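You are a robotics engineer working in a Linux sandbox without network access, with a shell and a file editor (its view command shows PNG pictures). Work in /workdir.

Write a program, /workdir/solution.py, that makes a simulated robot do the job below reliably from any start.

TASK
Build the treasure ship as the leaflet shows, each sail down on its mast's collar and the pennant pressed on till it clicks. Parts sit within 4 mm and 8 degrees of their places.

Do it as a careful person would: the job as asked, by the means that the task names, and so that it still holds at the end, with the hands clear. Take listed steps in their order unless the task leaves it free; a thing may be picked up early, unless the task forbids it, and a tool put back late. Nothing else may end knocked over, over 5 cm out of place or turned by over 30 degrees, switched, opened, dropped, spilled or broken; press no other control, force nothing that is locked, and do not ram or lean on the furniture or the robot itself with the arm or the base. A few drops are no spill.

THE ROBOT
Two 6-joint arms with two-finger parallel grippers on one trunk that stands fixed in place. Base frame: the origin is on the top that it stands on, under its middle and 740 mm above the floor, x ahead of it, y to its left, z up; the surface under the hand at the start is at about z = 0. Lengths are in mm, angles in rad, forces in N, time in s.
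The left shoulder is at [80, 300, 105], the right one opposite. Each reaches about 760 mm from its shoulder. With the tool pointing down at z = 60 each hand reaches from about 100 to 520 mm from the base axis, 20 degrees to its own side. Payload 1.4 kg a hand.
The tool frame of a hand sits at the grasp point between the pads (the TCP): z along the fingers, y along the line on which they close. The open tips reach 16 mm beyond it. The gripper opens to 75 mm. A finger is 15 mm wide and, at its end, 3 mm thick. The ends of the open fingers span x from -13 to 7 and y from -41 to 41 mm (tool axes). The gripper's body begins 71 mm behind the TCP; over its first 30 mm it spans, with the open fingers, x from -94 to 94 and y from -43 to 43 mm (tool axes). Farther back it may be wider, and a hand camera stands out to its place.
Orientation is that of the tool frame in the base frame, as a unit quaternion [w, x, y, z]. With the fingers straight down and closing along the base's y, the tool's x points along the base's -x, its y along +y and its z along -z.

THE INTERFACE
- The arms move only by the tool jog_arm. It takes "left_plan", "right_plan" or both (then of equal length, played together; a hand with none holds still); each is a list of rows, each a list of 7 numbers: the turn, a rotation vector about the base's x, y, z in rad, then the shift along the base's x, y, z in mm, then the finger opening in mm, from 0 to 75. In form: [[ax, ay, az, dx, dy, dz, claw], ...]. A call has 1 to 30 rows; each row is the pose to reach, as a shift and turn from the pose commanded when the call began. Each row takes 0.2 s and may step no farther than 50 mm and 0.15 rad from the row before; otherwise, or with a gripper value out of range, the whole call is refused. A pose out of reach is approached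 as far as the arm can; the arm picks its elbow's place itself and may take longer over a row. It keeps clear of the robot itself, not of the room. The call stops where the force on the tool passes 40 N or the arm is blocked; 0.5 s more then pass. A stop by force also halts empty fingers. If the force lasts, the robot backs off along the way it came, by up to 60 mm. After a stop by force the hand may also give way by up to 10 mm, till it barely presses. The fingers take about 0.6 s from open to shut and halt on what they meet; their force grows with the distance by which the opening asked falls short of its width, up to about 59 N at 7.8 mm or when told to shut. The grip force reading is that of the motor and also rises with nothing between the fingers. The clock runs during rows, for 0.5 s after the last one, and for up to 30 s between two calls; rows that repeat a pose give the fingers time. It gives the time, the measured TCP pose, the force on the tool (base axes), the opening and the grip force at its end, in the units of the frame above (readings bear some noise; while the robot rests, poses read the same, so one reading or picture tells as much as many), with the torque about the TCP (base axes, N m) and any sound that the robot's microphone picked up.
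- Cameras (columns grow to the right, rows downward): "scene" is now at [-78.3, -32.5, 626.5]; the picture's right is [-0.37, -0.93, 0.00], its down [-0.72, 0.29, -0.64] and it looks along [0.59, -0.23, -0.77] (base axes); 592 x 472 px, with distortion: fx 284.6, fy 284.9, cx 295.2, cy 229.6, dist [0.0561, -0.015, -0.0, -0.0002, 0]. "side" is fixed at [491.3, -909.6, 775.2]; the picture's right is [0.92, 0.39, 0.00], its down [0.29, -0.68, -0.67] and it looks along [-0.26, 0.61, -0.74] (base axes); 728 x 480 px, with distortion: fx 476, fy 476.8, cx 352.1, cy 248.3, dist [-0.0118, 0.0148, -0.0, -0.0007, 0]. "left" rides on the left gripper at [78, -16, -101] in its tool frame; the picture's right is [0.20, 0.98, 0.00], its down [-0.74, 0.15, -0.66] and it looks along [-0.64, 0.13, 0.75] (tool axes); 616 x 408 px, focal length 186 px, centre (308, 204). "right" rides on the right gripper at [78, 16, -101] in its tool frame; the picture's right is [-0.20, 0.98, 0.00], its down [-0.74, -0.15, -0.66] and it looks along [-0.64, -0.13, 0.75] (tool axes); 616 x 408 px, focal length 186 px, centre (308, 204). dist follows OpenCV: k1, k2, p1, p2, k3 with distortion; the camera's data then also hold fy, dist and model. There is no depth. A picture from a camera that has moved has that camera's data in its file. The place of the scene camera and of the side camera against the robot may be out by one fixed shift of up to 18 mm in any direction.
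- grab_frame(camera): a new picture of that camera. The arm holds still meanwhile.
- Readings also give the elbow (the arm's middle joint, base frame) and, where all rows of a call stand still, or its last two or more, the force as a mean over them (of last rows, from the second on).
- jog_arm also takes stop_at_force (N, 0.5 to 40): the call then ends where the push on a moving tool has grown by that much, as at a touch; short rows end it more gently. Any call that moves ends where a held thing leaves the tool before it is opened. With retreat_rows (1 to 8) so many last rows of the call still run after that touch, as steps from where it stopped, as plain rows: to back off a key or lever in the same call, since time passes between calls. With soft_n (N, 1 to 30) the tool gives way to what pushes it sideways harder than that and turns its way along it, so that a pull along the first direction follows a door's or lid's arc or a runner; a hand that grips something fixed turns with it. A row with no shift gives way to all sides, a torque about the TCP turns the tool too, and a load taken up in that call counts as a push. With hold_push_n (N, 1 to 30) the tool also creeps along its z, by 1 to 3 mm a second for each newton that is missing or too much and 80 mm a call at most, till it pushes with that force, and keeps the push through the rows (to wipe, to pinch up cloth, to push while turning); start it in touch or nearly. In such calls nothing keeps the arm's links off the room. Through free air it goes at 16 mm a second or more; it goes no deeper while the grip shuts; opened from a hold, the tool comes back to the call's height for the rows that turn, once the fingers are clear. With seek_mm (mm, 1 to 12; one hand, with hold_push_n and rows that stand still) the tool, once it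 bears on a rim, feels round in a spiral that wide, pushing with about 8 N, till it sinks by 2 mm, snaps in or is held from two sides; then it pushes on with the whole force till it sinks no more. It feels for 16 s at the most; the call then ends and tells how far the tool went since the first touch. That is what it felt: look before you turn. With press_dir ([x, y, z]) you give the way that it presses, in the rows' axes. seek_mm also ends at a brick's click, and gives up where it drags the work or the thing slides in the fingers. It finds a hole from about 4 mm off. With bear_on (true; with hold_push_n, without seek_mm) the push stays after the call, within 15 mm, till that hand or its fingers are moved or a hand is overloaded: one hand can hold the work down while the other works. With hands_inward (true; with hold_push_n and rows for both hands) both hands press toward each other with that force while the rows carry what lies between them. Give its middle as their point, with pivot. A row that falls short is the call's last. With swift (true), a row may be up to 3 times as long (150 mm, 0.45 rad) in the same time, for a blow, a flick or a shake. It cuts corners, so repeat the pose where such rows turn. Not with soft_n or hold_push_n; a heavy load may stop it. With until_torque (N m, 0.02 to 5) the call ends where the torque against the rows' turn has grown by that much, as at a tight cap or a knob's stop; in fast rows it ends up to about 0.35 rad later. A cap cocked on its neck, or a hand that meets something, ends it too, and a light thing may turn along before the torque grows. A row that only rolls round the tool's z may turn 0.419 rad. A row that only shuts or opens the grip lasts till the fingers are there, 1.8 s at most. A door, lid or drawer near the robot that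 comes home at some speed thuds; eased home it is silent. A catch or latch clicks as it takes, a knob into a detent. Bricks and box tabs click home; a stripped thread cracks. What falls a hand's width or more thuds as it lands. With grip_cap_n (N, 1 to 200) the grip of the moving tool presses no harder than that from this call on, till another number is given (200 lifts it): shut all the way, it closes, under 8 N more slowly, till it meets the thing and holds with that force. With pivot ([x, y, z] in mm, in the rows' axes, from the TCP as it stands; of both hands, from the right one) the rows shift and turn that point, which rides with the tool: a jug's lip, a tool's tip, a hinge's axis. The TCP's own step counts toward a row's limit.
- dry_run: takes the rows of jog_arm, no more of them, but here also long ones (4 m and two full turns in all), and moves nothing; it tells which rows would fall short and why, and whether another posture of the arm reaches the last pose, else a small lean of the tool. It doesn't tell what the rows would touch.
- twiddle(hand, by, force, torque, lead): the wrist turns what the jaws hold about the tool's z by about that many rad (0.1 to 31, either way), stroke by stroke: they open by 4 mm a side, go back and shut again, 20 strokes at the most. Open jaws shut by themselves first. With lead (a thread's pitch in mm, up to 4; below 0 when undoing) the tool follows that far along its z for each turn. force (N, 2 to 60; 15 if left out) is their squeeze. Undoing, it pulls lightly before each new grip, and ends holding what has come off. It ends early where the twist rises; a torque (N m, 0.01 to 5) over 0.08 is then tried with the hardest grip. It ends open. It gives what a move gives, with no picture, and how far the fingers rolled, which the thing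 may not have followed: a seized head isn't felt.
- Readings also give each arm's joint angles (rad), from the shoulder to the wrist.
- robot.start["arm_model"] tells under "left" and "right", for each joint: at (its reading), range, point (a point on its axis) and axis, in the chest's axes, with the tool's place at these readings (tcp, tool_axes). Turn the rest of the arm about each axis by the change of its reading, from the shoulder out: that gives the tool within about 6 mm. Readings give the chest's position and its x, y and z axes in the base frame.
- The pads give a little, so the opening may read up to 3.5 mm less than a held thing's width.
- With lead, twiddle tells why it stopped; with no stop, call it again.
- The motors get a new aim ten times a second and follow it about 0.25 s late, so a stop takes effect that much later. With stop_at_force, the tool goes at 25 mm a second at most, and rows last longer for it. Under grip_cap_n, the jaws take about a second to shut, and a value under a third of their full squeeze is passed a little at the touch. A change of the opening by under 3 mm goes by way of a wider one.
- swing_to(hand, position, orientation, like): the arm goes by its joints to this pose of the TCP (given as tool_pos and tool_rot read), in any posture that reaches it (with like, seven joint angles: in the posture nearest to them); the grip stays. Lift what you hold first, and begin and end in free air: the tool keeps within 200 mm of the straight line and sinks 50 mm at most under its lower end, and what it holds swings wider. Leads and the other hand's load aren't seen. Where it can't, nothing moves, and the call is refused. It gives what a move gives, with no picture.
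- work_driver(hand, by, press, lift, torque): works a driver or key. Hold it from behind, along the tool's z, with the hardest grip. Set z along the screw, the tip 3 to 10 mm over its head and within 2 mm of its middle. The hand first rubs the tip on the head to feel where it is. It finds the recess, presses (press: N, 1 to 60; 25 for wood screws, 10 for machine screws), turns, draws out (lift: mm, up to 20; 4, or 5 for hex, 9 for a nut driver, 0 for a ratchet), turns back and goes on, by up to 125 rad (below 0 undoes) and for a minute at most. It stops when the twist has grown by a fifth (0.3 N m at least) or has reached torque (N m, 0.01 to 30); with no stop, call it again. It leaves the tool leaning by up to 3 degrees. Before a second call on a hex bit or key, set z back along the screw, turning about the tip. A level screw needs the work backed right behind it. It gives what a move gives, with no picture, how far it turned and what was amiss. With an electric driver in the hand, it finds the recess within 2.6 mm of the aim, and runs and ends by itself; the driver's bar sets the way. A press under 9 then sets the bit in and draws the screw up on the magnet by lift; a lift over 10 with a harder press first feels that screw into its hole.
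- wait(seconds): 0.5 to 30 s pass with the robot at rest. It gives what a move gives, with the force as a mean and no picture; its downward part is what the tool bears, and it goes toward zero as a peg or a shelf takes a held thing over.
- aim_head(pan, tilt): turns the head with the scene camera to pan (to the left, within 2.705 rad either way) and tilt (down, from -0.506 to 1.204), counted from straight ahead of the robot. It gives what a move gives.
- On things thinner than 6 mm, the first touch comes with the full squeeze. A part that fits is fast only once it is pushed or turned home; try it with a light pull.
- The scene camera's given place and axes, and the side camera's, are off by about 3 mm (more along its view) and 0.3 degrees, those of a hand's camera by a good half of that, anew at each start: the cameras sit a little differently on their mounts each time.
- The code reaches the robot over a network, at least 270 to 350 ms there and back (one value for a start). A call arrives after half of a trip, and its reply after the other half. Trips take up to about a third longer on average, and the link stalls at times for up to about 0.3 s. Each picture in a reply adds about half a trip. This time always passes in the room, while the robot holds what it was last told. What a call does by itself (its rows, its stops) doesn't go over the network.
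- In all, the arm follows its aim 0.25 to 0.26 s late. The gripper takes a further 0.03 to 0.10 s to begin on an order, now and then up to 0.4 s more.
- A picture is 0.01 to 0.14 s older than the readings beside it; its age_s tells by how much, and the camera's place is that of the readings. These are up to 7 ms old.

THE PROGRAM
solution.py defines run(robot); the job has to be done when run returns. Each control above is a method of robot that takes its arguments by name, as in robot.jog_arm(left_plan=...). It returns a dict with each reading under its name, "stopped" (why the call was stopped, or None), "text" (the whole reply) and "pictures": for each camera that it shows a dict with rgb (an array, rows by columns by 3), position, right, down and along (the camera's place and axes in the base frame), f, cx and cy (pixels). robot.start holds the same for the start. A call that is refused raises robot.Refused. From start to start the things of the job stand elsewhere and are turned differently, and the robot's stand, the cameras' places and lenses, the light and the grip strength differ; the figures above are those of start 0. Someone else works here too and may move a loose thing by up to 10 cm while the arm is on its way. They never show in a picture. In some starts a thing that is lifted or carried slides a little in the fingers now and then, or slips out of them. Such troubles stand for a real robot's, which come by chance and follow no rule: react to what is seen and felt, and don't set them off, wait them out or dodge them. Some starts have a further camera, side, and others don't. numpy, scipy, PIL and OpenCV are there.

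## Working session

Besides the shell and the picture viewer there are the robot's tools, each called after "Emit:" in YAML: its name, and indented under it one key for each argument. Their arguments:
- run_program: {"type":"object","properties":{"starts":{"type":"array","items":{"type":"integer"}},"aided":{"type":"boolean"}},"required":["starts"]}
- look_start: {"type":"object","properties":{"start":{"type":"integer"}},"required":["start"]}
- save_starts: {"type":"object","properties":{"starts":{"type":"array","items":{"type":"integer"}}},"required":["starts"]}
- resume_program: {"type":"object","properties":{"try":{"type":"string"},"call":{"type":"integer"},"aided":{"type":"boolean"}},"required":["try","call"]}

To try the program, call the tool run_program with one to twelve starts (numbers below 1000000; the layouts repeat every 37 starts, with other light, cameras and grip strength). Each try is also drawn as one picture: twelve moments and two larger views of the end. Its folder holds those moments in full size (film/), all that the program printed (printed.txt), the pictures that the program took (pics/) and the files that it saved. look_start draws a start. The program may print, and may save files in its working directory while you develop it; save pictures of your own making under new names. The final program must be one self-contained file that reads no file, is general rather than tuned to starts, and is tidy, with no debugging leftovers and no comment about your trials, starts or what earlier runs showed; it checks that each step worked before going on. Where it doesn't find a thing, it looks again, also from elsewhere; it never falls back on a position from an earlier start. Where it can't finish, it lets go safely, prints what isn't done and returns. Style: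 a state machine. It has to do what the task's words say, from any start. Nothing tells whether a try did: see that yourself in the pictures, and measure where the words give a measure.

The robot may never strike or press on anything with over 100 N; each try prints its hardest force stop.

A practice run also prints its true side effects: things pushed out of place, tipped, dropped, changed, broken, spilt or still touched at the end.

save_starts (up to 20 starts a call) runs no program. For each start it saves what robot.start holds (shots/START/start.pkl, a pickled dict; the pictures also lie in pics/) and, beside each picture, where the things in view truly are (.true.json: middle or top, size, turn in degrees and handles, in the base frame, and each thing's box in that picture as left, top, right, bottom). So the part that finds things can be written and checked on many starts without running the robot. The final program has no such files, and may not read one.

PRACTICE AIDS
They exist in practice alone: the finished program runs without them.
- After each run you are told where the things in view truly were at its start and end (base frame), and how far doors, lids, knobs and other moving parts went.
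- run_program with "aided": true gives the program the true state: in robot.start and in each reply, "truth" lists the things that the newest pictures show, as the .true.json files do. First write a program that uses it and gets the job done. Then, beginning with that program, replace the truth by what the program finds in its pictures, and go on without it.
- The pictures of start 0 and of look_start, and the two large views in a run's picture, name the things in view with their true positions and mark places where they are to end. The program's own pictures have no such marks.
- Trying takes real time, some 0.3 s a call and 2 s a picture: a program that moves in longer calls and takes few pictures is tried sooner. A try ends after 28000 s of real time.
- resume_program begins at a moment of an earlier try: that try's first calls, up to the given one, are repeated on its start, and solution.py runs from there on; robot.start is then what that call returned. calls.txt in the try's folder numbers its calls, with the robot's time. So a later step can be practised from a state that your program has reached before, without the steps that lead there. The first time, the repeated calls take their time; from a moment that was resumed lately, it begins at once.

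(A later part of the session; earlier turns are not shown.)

```bash
cd /workdir && ls && wc -l src/*.py && cat build.py && cat devbuild.sh && cat src/70_rig.py
```

```text
build.py
dev
devbuild.sh
lg
lk2
old
pics
runs
shots
solution.py
src
start0
tmp
    97 src/10_geometry.py
   123 src/20_arm.py
   158 src/40_shapes.py
   107 src/42_space.py
   186 src/45_parts.py
   229 src/50_sight.py
    93 src/52_spotting.py
   155 src/55_belief.py
    76 src/60_grasps.py
   379 src/70_rig.py
   330 src/75_survey.py
   218 src/80_plans.py
   228 src/85_handling.py
   235 src/90_job.py
  2614 total
import glob,re
head='''"""Builds the treasure ship.

The robot finds the kit by fitting the edges of known shapes to its pictures, and keeps all poses, with its own errors,
in one Kalman filter. A state machine then takes the leaflet's steps in order: it plans a grasp, fetches the part, lines
it up by sight, feels it home, looks whether it sits right, and recovers from whatever went wrong.
"""

'''
parts=[''.join(l for l in open(f) if not l.rstrip().endswith('# dev')).strip('\n') for f in sorted(glob.glob('/workdir/src/*.py'))]
open('/workdir/solution.py','w').write(head+'\n\n\n'.join(parts)+'\n')
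#!/bin/bash
cd /workdir; (for f in src/*.py; do cat $f; echo; echo; done; cat dev/hooks.py) > solution.py
# --------------------------------------------------------------------------
# The robot at work: moving its arms and looking at things that it knows.
# --------------------------------------------------------------------------

# Friction holds each joint anywhere within this band about its command; a fading shake frees it.
FRICTION_BAND = np.array([6, 13, -14, 10, 6, 7]) * 1e-3
SETTLE, WIGGLE = np.linspace(2.0, 0.5, 9), np.linspace(2.0, 0.8, 6)
STIFFNESS = np.array([80, 80, 80, 10, 10, 10]) * 1e3  # N mm / rad
TOOL_JITTER = spread(1.4, 1.4, 0.4, 0.4)
READY_ERROR = 3.0  # How far the tool is from where it is read while the arm stands ready; elsewhere it is more.
RAISED, FOLDED = np.array([0, -0.25, 1.5, 1.3, 0, 0]), np.array([0, -0.45, 1.33, 1.3, 0, 0])
SEEN, GONE = 0.45, 0.22  # Qualities of a fit.
SQUARED_UP = np.diag([0.7, 0.4, 0.7, 0.5 * DEG, 0.8 * DEG, 0.5 * DEG]) ** 2
SLIP = np.diag([3.5, 0.15, 3.5, 0.5 * DEG, 6 * DEG, 0.5 * DEG]) ** 2
TRUST = 0.01  # The weight of a picture of a thing in the hand.
Grip = namedtuple("Grip", "local doubt unsure")  # How a thing was last known to sit in the hand.


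class Setback(Exception):
    """A step didn't work, perhaps because a thing isn't as believed. Its weight counts toward giving the step up."""

    def __init__(self, text, thing=None, weight=1):
        super().__init__(text)
        self.thing, self.weight = thing, weight


class Blocked(Setback):
    """An arm met something that wasn't foreseen."""


class Unseen(Setback):
    def __init__(self, thing):
        super().__init__(f"the {thing.kind.name} isn't seen where it should be", thing)


class Lost(Setback):
    """A part has to be sought anew."""


class Dropped(Lost):
    def __init__(self, thing):
        super().__init__(f"the {thing.kind.name} has got away from the fingers", thing)


class Thing(Node):
    """A part or a fixture. Its play is how far a knock or a slip may move it between two looks."""

    def __init__(self, kind):
        super().__init__(np.eye(4))
        self.kind, self.shape, self.play, self.taken_from = kind, kind.shape, np.zeros((6, 6)), []

    @property
    def middle(self):
        return apply(self.pose, self.shape.middle)


def resting_doubt(kind, pose, up, tilt):
    """The doubt of a thing that may slide and turn where it rests; only parts may also rise and lean."""
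    spin = 0.01 if kind.folds == Kind.ROUND and lean(pose) < 0.3 else 250 / kind.shape.radius
    rock = 1.0 if kind.pinches else 0.01
    foot = np.r_[apply(pose, kind.shape.middle)[:2], apply(pose, kind.shape.corners)[:, 2].min()]
    return about(foot, pose, spread(4, up * rock, tilt * rock, spin))


class Arm:
    def __init__(self, side, belief, reply):
        self.side, self.belief, self.held, self.grip, self.casts = side, belief, None, None, []
        foot = belief.reset(Node(shift(arm_base(side))), spread(35, 12, 0.3, 0.1))
        self.linkage = belief.reset(Linkage(side, foot), Linkage.DOUBT)
        self.tool = belief.reset(Node(np.eye(4), self.linkage), TOOL_JITTER)
        axes = in_base_axes(camera_mount(side))
        self.camera = belief.reset(Node(camera_mount(side), self.tool), axes @ spread(1.5, 3.5, 0.2, 0.2) @ axes.T)
        self.read(reply)
        doubt, ready_place = belief.doubt(self.linkage, World), np.diag([READY_ERROR ** -2] * 3 + [0] * 3)
        belief.learn(self.linkage, World, doubt, self.linkage.pose, np.linalg.inv(np.linalg.inv(doubt) + ready_place))
        self.aim, self.sag = self.linkage.joints, np.zeros(6)
        self.command, self.opening = forward(side, self.aim), min(self.width, WIDE_OPEN)

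    def read(self, reply):
        w, x, y, z = reply[self.side + "_tool_rot"]
        self.read_pose(make_pose(reply[self.side + "_tool_pos"], Rotation.from_quat([x, y, z, w]).as_matrix()))
        self.width = reply[self.side + "_grip_width"]

    def read_pose(self, pose):
        joints = solve_joints(self.side, pose)
        self.belief.fade(self.tool, math.exp(-norm((joints - self.linkage.joints) * JOINT_WEIGHTS) / 300), TOOL_JITTER)
        self.linkage.read(joints)

    @property
    def joints(self):
        """The joint angles of a faultless arm with the tool where it truly is."""
        return solve_joints(self.side, self.tool.pose)

    def solve(self, poses):
        """The joint angles for tool poses, and the room that they leave both in truth and as read.

        The arm's control gets unsteady where it reads the elbow as much straighter than it is, and with the wrist over the foot.
        """
        joints, read = solve_joints(self.side, poses), self.linkage.joints_for(poses) - self.linkage.errors[:6]
        steady = (read[..., 2] - STRETCHED) / (joints[..., 2] - STRETCHED + 1e-6) - 0.58
        outward = norm((poses @ inverse(TOOL))[..., :2, 3] - arm_base(self.side)[:2]) / 150 - 0.4
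        return joints, np.minimum.reduce([joint_room(joints), joint_room(read), steady, outward])

    def aim_for(self, pose):
        return self.linkage.reading_for(pose @ inverse(self.tool.local)) - self.sag

    def rows(self, poses):
        return [np.r_[np.roll(difference(pose, self.command), 3), self.opening].tolist() for pose in poses]

    def gripper(self):
        return gripper_shape(round(self.width / 2) * 2), self.tool.pose

    def hand(self):
        load = carried(self.held.local, self.held.kind.balls) if self.held else NO_BALLS
        return np.vstack([hand_balls(self.side, max(self.opening, self.width)), load])

    def balls(self, joints=None):
        frames = link_frames(self.side, self.joints if joints is None else joints)
        return np.vstack([link_balls(frames), carried(frames[-1], self.hand())])


def eased(start, end, count):
    """So many points from start to end, closer together at both."""
    pace = np.minimum(np.minimum(np.arange(1, count + 1), np.arange(count, 0, -1)), 3)
    return start + np.outer(np.cumsum(pace) / pace.sum(), end - start)


class Rig:
    def __init__(self, robot):
        self.robot, self.belief, self.heard, self.chance = robot, Belief(), "", np.random.default_rng(0)
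        self.things, self.unexplored, self.table = [], [], None
        self.landmarks = {}  # From the end of the survey on: how well the hull and each tray were last seen.
        self.barriers = [block(72, 200, 16, shift(arm_base(side))) for side in SIDES]
        self.arms = {side: Arm(side, self.belief, robot.start) for side in SIDES}

    def other(self, arm):
        return next(other for other in self.arms.values() if other is not arm)

    def obstacles(self, *ignored):
        return self.bodies(*ignored) + self.barriers

    def bodies(self, *ignored):
        return [(thing.shape, thing.pose) for thing in self.things if thing not in ignored]

    def space(self, arm):
        return Space(arm, arm.hand(), self.obstacles(arm.held) + self.unexplored, self.other(arm).balls() + (0, 0, 0, 15))

    def stands(self, kind):
        """The trays' pegs, holes or slots that keep a kind upright: the tray, the way in, and the pose there."""
        return [(tray, stand, tray.pose @ shift(stand.seat)) for tray in self.things for stand in STANDS
                if stand.kind is kind and stand.bearer == tray.kind.name]

    def stand_at(self, kind, pose):
        return next((found for found in self.stands(kind) if norm((found[2] - pose)[:3, 3]) < 8 and lean(pose) < 0.3), None)

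    def note_resting(self, thing, pose):
        """Take a thing as resting at about this pose. Beside a rim, a part may lean on that or stand on either side of it."""
        thing.local, thing.parent, thing.play = pose, World, resting_doubt(thing.kind, pose, 1.0, 3.5)
        stand, skin = self.stand_at(thing.kind, pose), np.maximum(apply(pose, thing.shape.skin), (-np.inf, -np.inf, TRAY_FLOOR + 6))
        propped = not stand and shape_gaps(np.insert(skin, 3, 0, axis=1), self.bodies(thing)).min() < 5
        self.belief.reset(thing, resting_doubt(thing.kind, pose, *((4.5, 5.0) if propped else (0.25, 0.8))))
        if thing not in self.things:
            self.things.append(thing)
        if stand and thing.kind is RUDDER:
            self.note_seated(thing, stand[0], shift(stand[1].seat))
            thing.play = 0.02 * thing.play

    def note_held(self, thing, arm, grasp):
        """Take a thing as held. The pads have squared it up; it may yet slide along them and turn between them."""
        error = difference(inverse(arm.tool.pose) @ thing.pose @ grasp, np.eye(4))
        thing.local, thing.parent = nudged(np.eye(4), error * (1, 0, 1, 0, 1, 0)) @ inverse(grasp), arm.tool
        thing.play, axes = about(np.zeros(3), thing.local, SLIP), in_base_axes(thing.local)
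        rolled = axes @ spread(0, 0, 0, 7 * (thing.kind is PENNANT)) @ axes.T
        arm.held, arm.grip = thing, Grip(thing.local, about(np.zeros(3), thing.local, SQUARED_UP) + rolled, thing.kind in (PENNANT, RUDDER))
        self.belief.reset(thing, arm.grip.doubt)

    def note_seated(self, thing, bearer, seat):
        """Take a thing as sitting in its seat, where a mast may lean and what sits on a mast may swing."""
        thing.local, thing.parent = seat, bearer
        if thing.kind in MASTS:
            thing.play = about(apply(seat, 12 * Z), seat, spread(0.3, 0.1, 1.5, 0.01))
        else:
            thing.play = spread(0.5, 0.5, *((0.2, 0.01) if thing.kind is BARREL else (1.2, 7) if thing.kind.vanes else (1.0, 1.5)))
        self.belief.reset(thing, thing.play)

    def play(self, arm, aims, shakes=(), **options):
        """Go through joint aims, one to a row, leading them against friction; the last are shaken by so many friction bands."""
        joints, plain = np.array(aims), len(aims) - len(shakes)
        joints[:plain] += 0.6 * np.abs(FRICTION_BAND) * np.tanh(np.diff(joints[:plain], axis=0, prepend=[arm.aim]) / 0.002)
        joints[plain:] += np.outer(np.multiply(shakes, (-1) ** np.arange(len(shakes))), FRICTION_BAND)
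        poses = [arm.command]
        for pose in forward(arm.side, np.vstack([joints, aims[-1]]).clip(JOINT_LOW, JOINT_HIGH)):
            step = difference(pose, poses[-1])
            count = int(max(norm(step[:3]) / 49, norm(step[3:]) / 0.145)) + 1
            poses += [nudged(poses[-1], step * (i + 1) / count) for i in range(count)]
        for first in range(1, len(poses), 30):
            chunk = poses[first:first + 30]
            reply = self.robot.jog_arm(**{arm.side + "_plan": arm.rows(chunk)}, **options)
            self.heard += reply["text"]
            self.belief.fade(arm.tool, 0.98, TOOL_JITTER)
            arm.read(reply)
            arm.command, arm.aim = chunk[-1], aims[-1]
            stopped = reply["stopped"] or ("out of reach" in reply["text"] and "out of reach")
            if stopped:
                arm.aim = arm.linkage.joints
                arm.command = forward(arm.side, arm.aim)
            if arm.held and (arm.width < 1 or "left the tool" in reply["text"]):
                thing, arm.held = arm.held, None
                raise Dropped(thing)
            if stopped:
                raise Blocked(f"the {arm.side} arm stopped: {stopped}")

    def glide(self, arm, pose, pace=12.0, shakes=(), **options):
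        """Move the tool in a straight line, by so many mm a row, then shake it to rest."""
        start, aim = forward(arm.side, arm.aim), arm.aim_for(pose)
        step = difference(forward(arm.side, aim), start)
        count = int(max(norm(step[:3]), 150 * norm(step[3:])) / pace) + 1
        aims = [solve_joints(arm.side, nudged(start, step * i / count)) for i in range(1, count)]
        self.play(arm, aims + [aim] * max(1, len(shakes)), shakes, **options)

    def settle(self, arm, pose, *things):
        """Glide to a pose in free air, look at things from there, and note how far the arm sags."""
        self.glide(arm, pose, 7, SETTLE)
        seen = self.look(arm, *things)
        arm.sag += 0.35 * (np.clip(arm.linkage.joints - arm.aim, -0.012, 0.012) - arm.sag)
        note("sag", (arm.linkage.joints - arm.aim) * 1e3)  # dev
        return seen

    def press(self, arm, newtons):
        """Press what an arm holds straight down from where it is; with no force, ease off."""
        joints = arm.linkage.joints
        wrench = -newtons * np.r_[Z, np.cross(arm.held.pose[:3, 3] - arm.tool.pose[:3, 3], Z)]
        aim = joints - arm.sag + wrench @ jacobian(arm.side, joints) / STIFFNESS
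        self.play(arm, [*np.linspace(arm.aim, aim, 4)[1:]] + [aim] * 5, WIGGLE)

    def check_landmarks(self):
        for thing, quality in self.landmarks.items():
            if quality < GONE:
                raise Unseen(thing)

    def balks(self, arm, pose):
        """Whether the robot would keep a hand from coming to this pose, as too near to itself."""
        hand = hand_balls(arm.side, WIDE_OPEN)
        if Space(arm, hand, []).gaps_to_robot(arm.aim_for(pose))[0].min() > 75:
            return False
        self.park(self.other(arm), arm.solve(pose)[0])
        approach = [arm.aim_for(pose @ shift(0, 0, -back)) for back in (STAND_OFF, STAND_OFF / 2)]
        approach += [arm.aim_for(shift(aside) @ pose) for aside in np.vstack([level(circle(8, corners=4), -3), LIFT * Z])]
        space = Space(arm, hand, [], self.other(arm).balls())
        route = space.path(arm.aim, approach[0], 28, self.chance) or [arm.aim, approach[0]]
        aims = np.vstack([np.linspace(a, b, 23 // (len(route) - 1) + 1)[1:] for a, b in zip(route, route[1:])] + approach)
        text = self.robot.dry_run(**{arm.side + "_plan": arm.rows(forward(arm.side, aims))})["text"]
        return "body" in text

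    def travel(self, arm, joints):
        """Go round all that stands in the way."""
        self.check_landmarks()
        space = self.space(arm)
        route = next(filter(None, (space.path(arm.joints, joints, margin, self.chance) for margin in (28, 14, 8))), None)
        if route is None:
            raise Setback(f"no free way for the {arm.side} arm")
        self.follow(arm, route)

    def follow(self, arm, route):
        aims = []
        for start, end in zip(route, route[1:]):
            poses = forward(arm.side, np.linspace(start, end, 9))
            steps = np.array([difference(b, a) for a, b in zip(poses, poses[1:])])
            count = int(8 * max(norm(steps[:, :3]).max() / 40, norm(steps[:, 3:]).max() / 0.135)) + 3
            aims += [arm.aim_for(pose) for pose in forward(arm.side, eased(start, end, count))]
        try:
            self.play(arm, aims)
        except Blocked:
            reached = norm((aims - arm.aim) * JOINT_WEIGHTS).argmin()
            ahead = forward(arm.side, aims[min(reached + 2, len(aims) - 1)])
            self.play(arm, aims[max(reached - 1, 0)::-1])
            self.unexplored.append(block(20, 20, 20, ahead))
            raise

    def reach(self, arm, pose):
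        """Get the other arm out of the way, then travel to a pose."""
        joints, room = arm.solve(pose)
        self.park(self.other(arm), joints)
        if room < 0.02 or self.space(arm).gap(joints) < -4:
            raise Setback(f"the {arm.side} hand can't get there")
        self.travel(arm, joints)

    def park(self, arm, goal=None, widest=1.3):
        """Raise an arm and swing it as far aside as the table goes, clear of the other arm and of that one's goal."""
        swings, other = np.outer(np.linspace(widest, 0.1, 9), np.eye(6)[0] * SIDES[arm.side]), self.other(arm)
        postures, hand = np.vstack([RAISED + swings, FOLDED + swings]), np.vstack([hand_balls(arm.side, WIDE_OPEN), arm.hand()])
        to_room = np.minimum(Space(arm, hand, self.barriers).gap(postures), 25)
        to_other = np.minimum(Space(arm, hand, [], np.vstack([other.balls(), other.balls(goal)]) + (0, 0, 0, 40)).gaps(postures), 25)
        parked = postures[(to_room + to_other.mean(1) + 0.1 * to_other.min(1)).argmax()]
        if np.abs(arm.joints - parked).max() > 0.15:
            self.travel(arm, parked)

    def set_fingers(self, arm, opening, **options):
        arm.opening = opening
        self.play(arm, [arm.aim], **options)

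    def hand_view(self, arm):
        view = View(self.robot.grab_frame(camera=arm.side)["pictures"][arm.side])
        arm.read_pose(view.pose @ inverse(camera_mount(arm.side)))
        view.pose = arm.camera.pose
        arm.casts.append(0.8 * view.cast_at(apply(arm.tool.pose, arm.gripper()[0].skin), "any"))
        view.balance(np.median(arm.casts, axis=0))
        return view

    def screens(self, *ignored):
        """All that may hide something from a camera."""
        return self.bodies(*ignored) + [arm.gripper() for arm in self.arms.values()]

    def look(self, arm, *things, view=None):
        """Measure the landmarks near a hand's camera, then these things; gives how well each of them was seen."""
        view = view or self.hand_view(arm)
        near = [thing for kind in LANDMARKS for thing in self.things if thing.kind is kind
                and norm((thing.middle - view.eye)[:2]) < 150 + view.pose[2, 3]]
        found = {thing: self.measure_held(view, arm) if thing is arm.held else self.measure(view, arm.camera, thing)
                 for thing in dict.fromkeys(near + list(things))}
        self.landmarks.update({thing: found[thing] for thing in near if thing in self.landmarks and not math.isnan(found[thing])})
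        dev_look(self, arm, view, found)  # dev
        return [found[thing] for thing in things]

    def measure(self, view, camera, thing):
        """Fit a thing to a view and learn from it. Gives the quality of the fit, or nan where too little shows."""
        view.pose, screens = camera.pose, self.screens(thing)
        doubt = self.belief.doubt(thing, camera) + sighting_slack(view.eye, thing.pose, thing.shape)
        axes, chosen = in_base_axes(thing.parent.pose), None
        for share in (0.003, 1.0, 6.0):
            wider = doubt + share * axes @ thing.play @ axes.T
            sighting = fit_shape(view, thing.shape, thing.pose, wider, screens)
            if chosen is None or sighting.quality > chosen[0].quality + 0.07:
                chosen = sighting, share, wider
            if sighting.count == 0 or sighting.quality > (0.8 if share < 1 and thing.kind.pinches else 0.62):
                break
        sighting, share, wider = chosen
        if sighting.count < (20 if thing.kind.pinches else 90):
            return math.nan
        quality = sighting.quality - (0.015 * share if thing.kind.pinches else 0.15 * min(share, 1))
        if quality >= SEEN:
            self.belief.loosen(thing, share * thing.play)
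            self.belief.learn(thing, camera, wider, sighting.pose, sighting.covariance)
        DEV['share'][thing] = share  # dev
        return quality

    def measure_held(self, view, arm):
        """Fit what a hand holds to its own camera's view. All such views err alike, so each replaces the last."""
        thing, grip, axes, chosen = arm.held, arm.grip, in_base_axes(arm.tool.pose), None
        view.pose, thing.local = arm.camera.pose, grip.local
        for share in (0.03, 1.0, 6.0):
            doubt = axes @ (grip.doubt + share * thing.play) @ axes.T
            sighting = fit_shape(view, thing.shape, thing.pose, doubt, self.screens(thing))
            if chosen is None or sighting.quality + sighting.telltale > 1.2 * (chosen.quality + chosen.telltale) + 0.04:
                chosen, evidence = sighting, Evidence(sighting, thing.pose, doubt, TRUST)
            if sighting.count == 0 or sighting.quality + sighting.telltale > 1.45:
                break
        if chosen.count < 20:
            return math.nan
        if chosen.quality >= SEEN:
            firm, slid = (evidence.weighed(axes @ (grip.doubt + share * thing.play) @ axes.T) for share in (0, 1.5))
            slipped = slid[0] > firm[0] + 1.5
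            DEV['odds'] = slid[0] - firm[0]; DEV['share'][thing] = float(slipped)  # dev
            _, step, doubt = slid if slipped else firm
            thing.move(axes.T @ step)
            self.belief.reset(thing, axes.T @ doubt @ axes)
            if slipped:
                arm.grip = Grip(thing.local, axes.T @ doubt @ axes, True)
        return chosen.quality

    def calibrate_camera(self, arm):
        """Find out from the fingers in its picture how a hand's camera sits on its mount."""
        view = self.hand_view(arm)
        doubt = self.belief.doubt(arm.tool, arm.camera) + spread(0.2, 0.2, 0.2, 0.2)
        sighting = fit_shape(view, gripper_shape(round(arm.width)), arm.tool.pose, doubt)
        if sighting.quality >= SEEN:
            self.belief.learn(arm.tool, arm.camera, doubt, sighting.pose, sighting.covariance)
        note("fingers", arm.side, sighting.quality, difference(arm.camera.local, camera_mount(arm.side))[:3])  # dev
        return sighting.quality >= SEEN
```

```bash
cd /workdir && cat src/85_handling.py src/90_job.py
```

```text
# --------------------------------------------------------------------------
# Handling: taking a part, fitting it, laying it down, swinging it round a mast.
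# --------------------------------------------------------------------------

GRIP = 32.0
POISE, LAG = 5.5, 4.2  # Heights in mm: over an entry while lining up, and behind the command once a part bears on something.
FEELERS = ((0, 0), (0, 0), (1, 0), (-1, 0), (0, 1), (0, -1), (2, 0), (-2, 0), (3, 0), (-3, 0))  # Along and across the line of sight.


def back_off(rig, arm):
    rig.glide(arm, arm.tool.pose @ shift(0, 0, -STAND_OFF), 8)


def let_go(rig, arm):
    arm.held = None
    rig.set_fingers(arm, opening_for(arm.width, PLAY_TO_LEAVE))
    back_off(rig, arm)


def take(rig, move, rise):
    arm, thing, planned = move.arm, move.thing, move.thing.pose
    grasp = inverse(planned) @ move.source @ move.grasp
    opening = arm.opening = opening_for(move.width, PLAY_TO_TAKE + norm(apply(move.source, thing.shape.middle) - thing.middle))
    rig.reach(arm, thing.pose @ grasp @ shift(0, 0, -STAND_OFF))
    if not rig.look(arm, thing)[0] >= SEEN:
        raise Unseen(thing)
    rig.check_landmarks()
    if lie_apart(thing, thing.pose, planned):
        raise Setback(f"the {thing.kind.name} has moved")
    standing_off = arm.tool.pose
    try:
        for back in (STAND_OFF - 8, 22, 0, 0, 0):
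            if rig.settle(arm, thing.pose @ grasp @ shift(0, 0, -back), thing)[0] < SEEN - 0.12 or lie_apart(thing, thing.pose, planned):
                raise Unseen(thing)
            error = (inverse(arm.tool.pose) @ thing.pose @ grasp)[:3, 3]
            if norm(error) < 1.7:
                break
    except Setback as setback:
        rig.glide(arm, standing_off, 60 if isinstance(setback, Blocked) else 8)
        raise
    rig.set_fingers(arm, 0, grip_cap_n=GRIP)
    note("grasp", error, arm.width, move.width)  # dev
    if arm.width < max(1.0, move.width - 3.5) or arm.width > move.width + 3:
        rig.set_fingers(arm, max(opening, opening_for(arm.width, PLAY_TO_TAKE)))
        back_off(rig, arm)
        raise Dropped(thing)
    thing.local = thing.local @ grasp @ inverse(move.grasp)
    thing.taken_from.append(planned)
    rig.note_held(thing, arm, move.grasp)
    rig.look(arm, thing)
    rig.glide(arm, shift(0, 0, rise + 4) @ arm.tool.pose, 6)
    rig.look(arm, thing)
    note("in hand", dd(thing.local, inverse(move.grasp)), arm.width)  # dev


def lower(rig, arm, seat, heights):
    """Lower a held part through heights over a seat till it bears on something; gives its height then."""
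    thing = arm.held
    for height in heights:
        rig.glide(arm, shift(0, 0, height) @ seat @ inverse(thing.local), 3.5, WIGGLE)
        reached = thing.pose[2, 3] - seat[2, 3]
        note("lower", height, dd(thing.pose, seat))  # dev
        if reached - height > LAG:
            break
    return reached


class Fitting:
    """Puts a held part into its seat: lines it up by sight, feels whether it goes in, and tries beside if it doesn't."""

    def __init__(self, rig, arm, step, hull, bearer, yaw):
        self.rig, self.arm, self.thing, self.step, self.hull, self.bearer = rig, arm, arm.held, step, hull, bearer
        self.seat = shift(step.seat) @ turn(2, yaw)

    def line(self, entry, aside):
        """The pose at the foot of the upright line on which the part passes an entry, so far aside."""
        first = self.step.entries[0]
        if entry == first:
            return shift(aside - first * Z) @ self.bearer.pose @ self.seat @ shift(first * Z)
        pose = self.hull.pose @ shift(self.bearer.local[:3, 3]) @ self.seat
        return nudged(pose, np.r_[0, 0, 0, np.cross(Z, aside) / (first - entry)])

    def poise(self, height, entry, aside):
        for _ in range(3):
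            pose = shift(0, 0, height) @ self.line(entry, aside) @ inverse(self.thing.local)
            seen = self.rig.settle(self.arm, pose, self.hull, self.bearer, self.thing)
            for thing, quality, least in zip((self.hull, self.bearer), seen, (SEEN - 0.05, SEEN - 0.15)):
                if quality < least:
                    raise Unseen(thing)
            if self.arm.grip.unsure:
                self.look_across()
            error = difference(self.thing.pose, self.line(entry, aside))
            note("poise", height, error[:3], error[3:] / DEG)  # dev
            if norm(error[:2]) < (0.9 if height < entry + 10 else 3) and norm(error[3:]) < 1.5 * DEG:
                return

    def checkpoints(self, entry):
        """The heights at which to feel whether the part is still going down, till just over the next entry."""
        end = next((lower_entry + POISE for lower_entry in self.step.entries if lower_entry < entry), None)
        heights = [entry - 7] + list(np.arange(entry - 14, (end or 0) + 3, -18))
        return heights + ([end] if end else [-6, -12])

    def look_across(self):
        """Let the other hand's camera see how the part sits in the fingers."""
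        rig, arm, thing, other = self.rig, self.arm, self.thing, self.rig.other(self.arm)
        grip = arm.grip = arm.grip._replace(unsure=False)
        try:
            point_camera_at(rig, thing.shape, thing.pose, arms=[other], ignored=[thing], used=[arm.camera.pose[:3, 3]])
        except Setback:
            return
        arm.grip = grip._replace(doubt=grip.doubt + 0.5 * thing.play)
        own, across = (rig.look(looker, self.hull, self.bearer, thing)[2] for looker in (arm, other))
        arm.grip = Grip(thing.local, rig.belief.own_doubt(thing), False) if across >= SEEN else grip
        note("ACROSS", dd(arm.grip.local, grip.local))  # dev
        thing.local = arm.grip.local
        rig.park(other)
        if across < SEEN - 0.1 and not own > SEEN + 0.1:
            raise Setback(f"the {thing.kind.name} isn't held as it should be")

    def tow(self):
        """If something lies under the rudder's blade, draw the hull ahead by the post; tells whether it did."""
        rig, arm, hull, thing = self.rig, self.arm, self.hull, self.thing
        ahead, start, ways = hull.pose[:3, 0], shift(0, 0, 9) @ hull.pose @ self.seat, np.arange(0, 33, 3)
        blades = carried(shift(np.outer(ways, ahead)) @ hull.pose @ self.seat, np.insert(RUDDER.shape.points, 3, 2.5, axis=1))
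        clear = shape_gaps(blades, rig.bodies(hull, *(other for other in rig.things if other.parent is not World))).min(1) > 0
        if clear[0] or not clear.any():
            return False
        needed, pull, moved = ways[clear.argmax()], 0, 0
        while moved < needed and pull < moved + 32:
            rig.glide(arm, shift(pull * ahead) @ start @ inverse(thing.local), 2.5, WIGGLE)
            moved, pull = max(apply(inverse(start) @ thing.pose, 20 * Z)[0] - 1.5, 0), pull + 5
        rig.glide(arm, shift(moved * ahead) @ start @ inverse(thing.local), 2.5, WIGGLE)
        hull.local = shift(moved * ahead) @ hull.local
        rig.belief.loosen(hull, 0.3 * hull.play)
        rig.look(arm, hull, thing)
        note("TOWED", needed, moved, pull)  # dev
        return True

    def has_clicked(self):
        return any(sound in self.rig.heard for sound in ("snap", "click"))

    def passes(self, entry):
        """Try to get the part past an entry, and after the last one home."""
        rig, arm, heights = self.rig, self.arm, self.checkpoints(entry)
        for attempt, (ahead, across) in enumerate(FEELERS):
            sight = unit(apply(self.line(entry, np.zeros(3)), self.step.clear * Z) - arm.camera.pose[:3, 3])
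            forth = unit(sight * (1, 1, 0))
            aside = 1.5 * (ahead * forth + across * np.cross(Z, forth))
            self.poise(entry + POISE, entry, aside)
            reached = lower(rig, arm, self.line(entry, aside), heights)
            if self.thing.kind is RUDDER and self.hull.kind is HULL and 3.5 < reached < entry - 6 and self.tow():
                reached = lower(rig, arm, self.line(entry, aside), heights[1:])
            if self.thing.kind is PENNANT:
                for newtons in (5, 9, 14):
                    if not self.has_clicked() and -7 < reached < entry - 3:
                        rig.press(arm, newtons)
                if self.has_clicked():
                    return True
            elif -7 < reached < max(heights[-1] + POISE + 4, min(entry / 2, 6)):
                return True
            note("BLOCKED", reached, entry)  # dev
            arm.grip = arm.grip._replace(unsure=attempt % 6 == 0)
            rig.glide(arm, shift(0, 0, entry + POISE + 3 - reached) @ arm.tool.pose, 5)
        return False

    def run(self):
        rig, arm, step, centred = self.rig, self.arm, self.step, np.zeros(3)
        rig.reach(arm, shift(0, 0, step.clear + HOVER) @ self.line(step.entries[0], centred) @ inverse(self.thing.local))
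        if not rig.look(arm, self.hull, self.bearer, self.thing)[2] >= SEEN:
            arm.grip = arm.grip._replace(unsure=True)
        self.poise(step.clear + HOVER - 3, step.entries[0], centred)
        rig.heard = ""
        if not all(self.passes(entry) for entry in step.entries):
            raise Setback(f"the {step.name} doesn't go in", weight=2)
        rig.press(arm, 0)
        rig.note_seated(self.thing, self.bearer, shift(step.seat) if self.thing.kind in MASTS else self.seat)


def lay_down(rig, arm, pose):
    thing = arm.held
    if rig.stand_at(thing.kind, pose):
        tray, stand, _ = rig.stand_at(thing.kind, pose)
        Fitting(rig, arm, stand, tray, tray, heading(pose) - heading(tray.pose)).run()
        rig.note_resting(thing, thing.pose)
    else:
        rig.reach(arm, shift(0, 0, LIFT) @ pose @ inverse(thing.local))
        rig.look(arm, thing)
        rig.settle(arm, shift(0, 0, HOVER) @ pose @ inverse(thing.local), thing)
        lower(rig, arm, pose, (2, -5, -10))
        rig.press(arm, 0)
        rig.note_resting(thing, shift(*(thing.pose - pose)[:2, 3], 0) @ pose)
    let_go(rig, arm)
    if not rig.look(arm, thing)[0] >= SEEN:
        raise Unseen(thing)


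def set_down_here(rig, arm):
    """The last resort: lower a part onto whatever lies under it, and let go."""
    thing = arm.held
    height = apply(thing.pose, thing.shape.corners)[:, 2].min()
    lower(rig, arm, shift(0, 0, -height) @ thing.pose, np.arange(height - 8, -16, -8))
    rig.note_resting(thing, thing.pose)
    let_go(rig, arm)


def swing(rig, thing, stroke):
    """Push a sail or the pennant round its mast, the last bit by sight."""
    arm, way, goal = stroke.arm, np.sign(stroke.angle), heading(thing.local) + stroke.angle
    rig.set_fingers(arm, 0)
    rig.reach(arm, stroke_tools(thing.pose, stroke.axes, stroke.point, -way * RUN_UP) @ shift(0, 0, -STAND_OFF))
    if rig.look(arm, thing.parent, thing)[1] < SEEN:
        raise Unseen(thing)
    for back in (STAND_OFF / 2, 0):
        rig.settle(arm, stroke_tools(thing.pose, stroke.axes, stroke.point, -way * RUN_UP) @ shift(0, 0, -back), thing.parent, thing)
    start, pushed = thing.pose, -RUN_UP
    further = RUN_UP + way * wrap(goal - heading(thing.local)) - 8 * DEG
    for _ in range(6):
        angles = np.linspace(pushed, pushed + further, int(abs(further) / STROKE_STEP) + 2)[1:]
        rig.play(arm, [arm.aim_for(tool) for tool in stroke_tools(start, stroke.axes, stroke.point, way * angles)])
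        thing.local = thing.local @ turn(2, way * (max(angles[-1], 0) - max(pushed, 0)))
        rig.belief.loosen(thing, thing.play)
        seen = rig.look(arm, thing.parent, thing)[1]
        pushed, further = angles[-1], min(way * wrap(goal - heading(thing.local)), 10 * DEG)
        note("swung", pushed / DEG, heading(thing.local) / DEG)  # dev
        if further < 1.5 * DEG or not seen >= SEEN or pushed > abs(stroke.angle) + 15 * DEG:
            break
    rig.glide(arm, stroke_tools(start, stroke.axes, stroke.point, way * max(pushed - RUN_UP, -RUN_UP)), 4)
    back_off(rig, arm)
# --------------------------------------------------------------------------
# The job, as a state machine: each state does its work and returns the next one.
# --------------------------------------------------------------------------


class Shipwright:
    MOST_SETBACKS, MOST_MOVES, MOST_REVIEWS = 7, 14, 3
    TRUE_TO = 3.5 * DEG

    def __init__(self, robot):
        self.rig, self.hull, self.missing, self.loose = Rig(robot), None, [], []
        self.fitted, self.checked = {}, set()  # By the step's name: the part in its seat, and whether it was seen to be right.
        self.step, self.seat, self.move, self.setback = None, None, None, None
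        self.shunned, self.refuges = [], []  # The grasps, and the places to lay a part down, that have been tried.
        self.setbacks, self.moves, self.reviews = Counter(), Counter(), 0

    def run(self):
        state = self.survey
        while state:
            try:
                note("STATE", state.__name__, self.step and self.step.name)  # dev
                dev_save(self, state)  # dev
                state = state()
            except (Setback, self.rig.robot.Refused) as setback:
                print(f"{state.__name__}: {setback}")
                note("SETBACK", setback)  # dev
                self.setback = setback if isinstance(setback, Setback) else Setback(str(setback))
                self.setbacks[self.step] += self.setback.weight
                hopeless = self.hull is None or self.setbacks[self.step] > self.MOST_SETBACKS + 6
                state = self.finish if hopeless else self.recover

    # The states.

    def survey(self):
        self.missing = survey(self.rig)
        self.hull = next((thing for thing in self.rig.things if thing.kind is HULL), None)
        self.loose = [thing for thing in self.rig.things if thing.kind.vanes or thing.kind in MASTS]
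        return self.choose if self.hull else self.finish

    def gather(self):
        """Before building, bring out a part that no hand would get at past the masts."""
        thing = self.loose[-1]
        self.step = [step for step in STEPS if step.kind is thing.kind][-1]
        self.moves[self.step] += 1
        if thing in self.rig.things and self.moves[self.step] <= 4:
            self.move = plan_early_move(self.rig, thing, self.step, self.hull, self.shunned)
            if self.move:
                dev_move(self.move)  # dev
                return self.fetch
        self.loose.pop()
        return self.choose

    def choose(self):
        if self.loose:
            return self.gather
        step = next((step for step in STEPS if step.name not in self.checked and self.is_open(step)), None)
        if step is not self.step:
            self.step, self.shunned = step, []
        if step is None:
            return self.review
        if step.name in self.fitted:
            return self.check
        parts = [thing for thing in self.rig.things if thing.kind is step.kind and thing not in self.fitted.values()]
        if not parts:
            return self.search
        self.moves[step] += 1
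        self.seat = self.bearer(step).pose @ shift(step.seat)
        self.move = plan_move(self.rig, parts, step, self.seat, self.shunned)
        dev_move(self.move)  # dev
        return self.fetch

    def search(self):
        Search(self.rig, self.missing, fallen=True).run(24)
        if not any(thing.kind is self.step.kind and thing not in self.fitted.values() for thing in self.rig.things):
            raise Setback(f"the {self.step.name} isn't found", weight=4)
        return self.choose

    def fetch(self):
        move = self.move
        self.shunned.append(move.source @ move.grasp)
        take(self.rig, move, LIFT if move.thing.parent is World else self.step.clear + HOVER)
        return self.fit if move.last else self.lay_down

    def lay_down(self):
        lay_down(self.rig, self.move.arm, self.move.target)
        self.shunned = []
        return self.choose

    def fit(self):
        move, bearer = self.move, self.bearer(self.step)
        yaw = heading(inverse(self.seat) @ move.target)
        Fitting(self.rig, move.arm, self.step, self.hull, bearer, yaw).run()
        self.fitted[self.step.name], self.shunned = move.thing, []
        let_go(self.rig, move.arm)
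        return self.check

    def check(self):
        thing = self.fitted[self.step.name]
        if not self.is_seen(thing):
            raise Unseen(thing)
        if not self.is_seated(self.step):
            self.rig.note_seated(thing, thing.parent, shift(self.step.seat) @ turn(2, heading(thing.local)))
            if not self.is_seen(thing, elsewhere=True):
                raise Unseen(thing)
        if not self.is_seated(self.step):
            self.undo(thing)
            raise Setback(f"the {self.step.name} doesn't sit right")
        if not self.is_true(thing):
            return self.trim
        self.checked.add(self.step.name)
        return self.choose

    def trim(self):
        thing = self.fitted[self.step.name]
        self.moves[self.step] += 1
        stroke = plan_stroke(self.rig, thing, self.shunned)
        if stroke:
            self.shunned.append(stroke.axes)
            swing(self.rig, thing, stroke)
            self.shunned = []
        elif self.is_true(thing, 1.8):
            self.checked.add(self.step.name)
        else:
            self.undo(thing)
            raise Setback(f"no hand gets at the {self.step.name} to swing it")
        return self.choose

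    def review(self):
        """Look the ship over from two sides; whatever is in doubt is checked again."""
        self.reviews += 1
        things, seen, used = list(self.fitted.values()), set(), []
        points = np.vstack([apply(thing.pose, thing.shape.skin[::30]) for thing in things + [self.hull]])
        for _ in range(2):
            arm = point_camera(self.rig, points, np.ones(len(points)), 280, used=used)
            seen.update(thing for thing, quality in zip(things, self.rig.look(arm, self.hull, *things)[1:]) if quality >= SEEN)
            used.append(arm.camera.pose[:3, 3])
        doubtful = {step.name for step in STEPS if step.name in self.checked
                    and not (self.fitted[step.name] in seen and self.is_seated(step) and self.is_true(self.fitted[step.name], 1.4))}
        note("doubtful", doubtful)  # dev
        self.checked -= doubtful
        return self.choose if doubtful and self.reviews < self.MOST_REVIEWS else self.finish

    def recover(self):
        """Get the hands clear and empty, and look for whatever went missing."""
        rig, lost = self.rig, self.setback.thing
        holder = next((arm for arm in rig.arms.values() if arm.held), None)
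        if holder:
            self.draw_out(holder)
        for thing, quality in list(rig.landmarks.items()):
            if thing is lost or quality < GONE:
                find_fixture_again(rig, thing)
        if holder and lost in rig.landmarks and self.move.last and self.setbacks[self.step] < 3:
            return self.fit
        if holder:
            self.put_aside(holder)
        if lost and lost not in rig.landmarks and (isinstance(self.setback, Lost) or not self.is_seen(lost)):
            self.seek(lost)
        return self.choose

    def finish(self):
        rig = self.rig
        for arm, action in itertools.product(rig.arms.values(), (self.draw_out, self.put_aside, functools.partial(set_down_here, rig))):
            with contextlib.suppress(Setback, rig.robot.Refused):
                if arm.held:
                    action(arm)
        for arm in rig.arms.values():
            with contextlib.suppress(Setback, rig.robot.Refused):
                rig.park(arm)
        undone = [step.name for step in STEPS if step.name not in self.checked]
        print("Not done: " + ", ".join(undone) if undone else "The ship is built.")
        dev_end(self)  # dev

    # What the states share.

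    def bearer(self, step):
        return self.fitted.get(step.bearer) if step.bearer else self.hull

    def is_open(self, step):
        return self.bearer(step) and self.setbacks[step] <= self.MOST_SETBACKS and self.moves[step] <= self.MOST_MOVES

    def is_seated(self, step):
        local = self.fitted[step.name].local
        return norm(local[:3, 3] - step.seat) < 4 and lean(local) < 7 * DEG

    def is_true(self, thing, leniency=1.0):
        return not thing.kind.vanes or abs(heading(thing.local)) < self.TRUE_TO * leniency

    def is_seen(self, thing, elsewhere=False):
        """Whether a thing is where it should be, as seen from here or else from other places."""
        rig, watched = self.rig, [other for other in (thing.parent, thing) if other in self.rig.things]
        arm = min(rig.arms.values(), key=lambda arm: norm(arm.tool.pose[:3, 3] - thing.middle))
        used = [arm.camera.pose[:3, 3]] * elsewhere
        for _ in range(3):
            if used or norm(arm.tool.pose[:3, 3] - thing.middle) > 200:
                arm = point_camera_at(rig, thing.shape, thing.pose, ignored=[thing], used=used)
            if rig.look(arm, *watched)[-1] >= SEEN:
                return True
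            used.append(arm.camera.pose[:3, 3])
        return False

    def undo(self, thing):
        """Take the step that fitted this part as not done, and those that build on it."""
        for name, other in list(self.fitted.items()):
            if thing in (other, other.parent):
                del self.fitted[name]
                self.checked.discard(name)

    def seek(self, thing):
        """Look for a thing around where it was last known to be."""
        self.undo(thing)
        self.rig.things.remove(thing)
        self.missing.append(thing)
        self.shunned = []
        Search(self.rig, self.missing, fallen=True, around=thing.middle).run(9)

    def draw_out(self, arm):
        """Lift what an arm holds clear of the place where it was to go."""
        step, above = self.step, self.move.target[:3, 3] + LIFT * Z
        if self.move.last:
            above = apply(self.bearer(step).pose, step.seat) + (step.clear + HOVER) * Z
        way = above - arm.held.pose[:3, 3]
        if way[2] > 0 and norm(way[:2]) < 25:
            self.rig.glide(arm, shift(way * Z) @ arm.tool.pose, 6)

    def put_aside(self, arm):
        """Lay down what an arm holds, at a place that hasn't been tried in vain."""
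        pose = place_to_leave(self.rig, arm, self.move.source, self.refuges)
        self.refuges.append(pose)
        lay_down(self.rig, arm, pose)
        self.refuges = []


def run(robot):
    robot = Spy(robot)  # dev
    Shipwright(robot).run()
```

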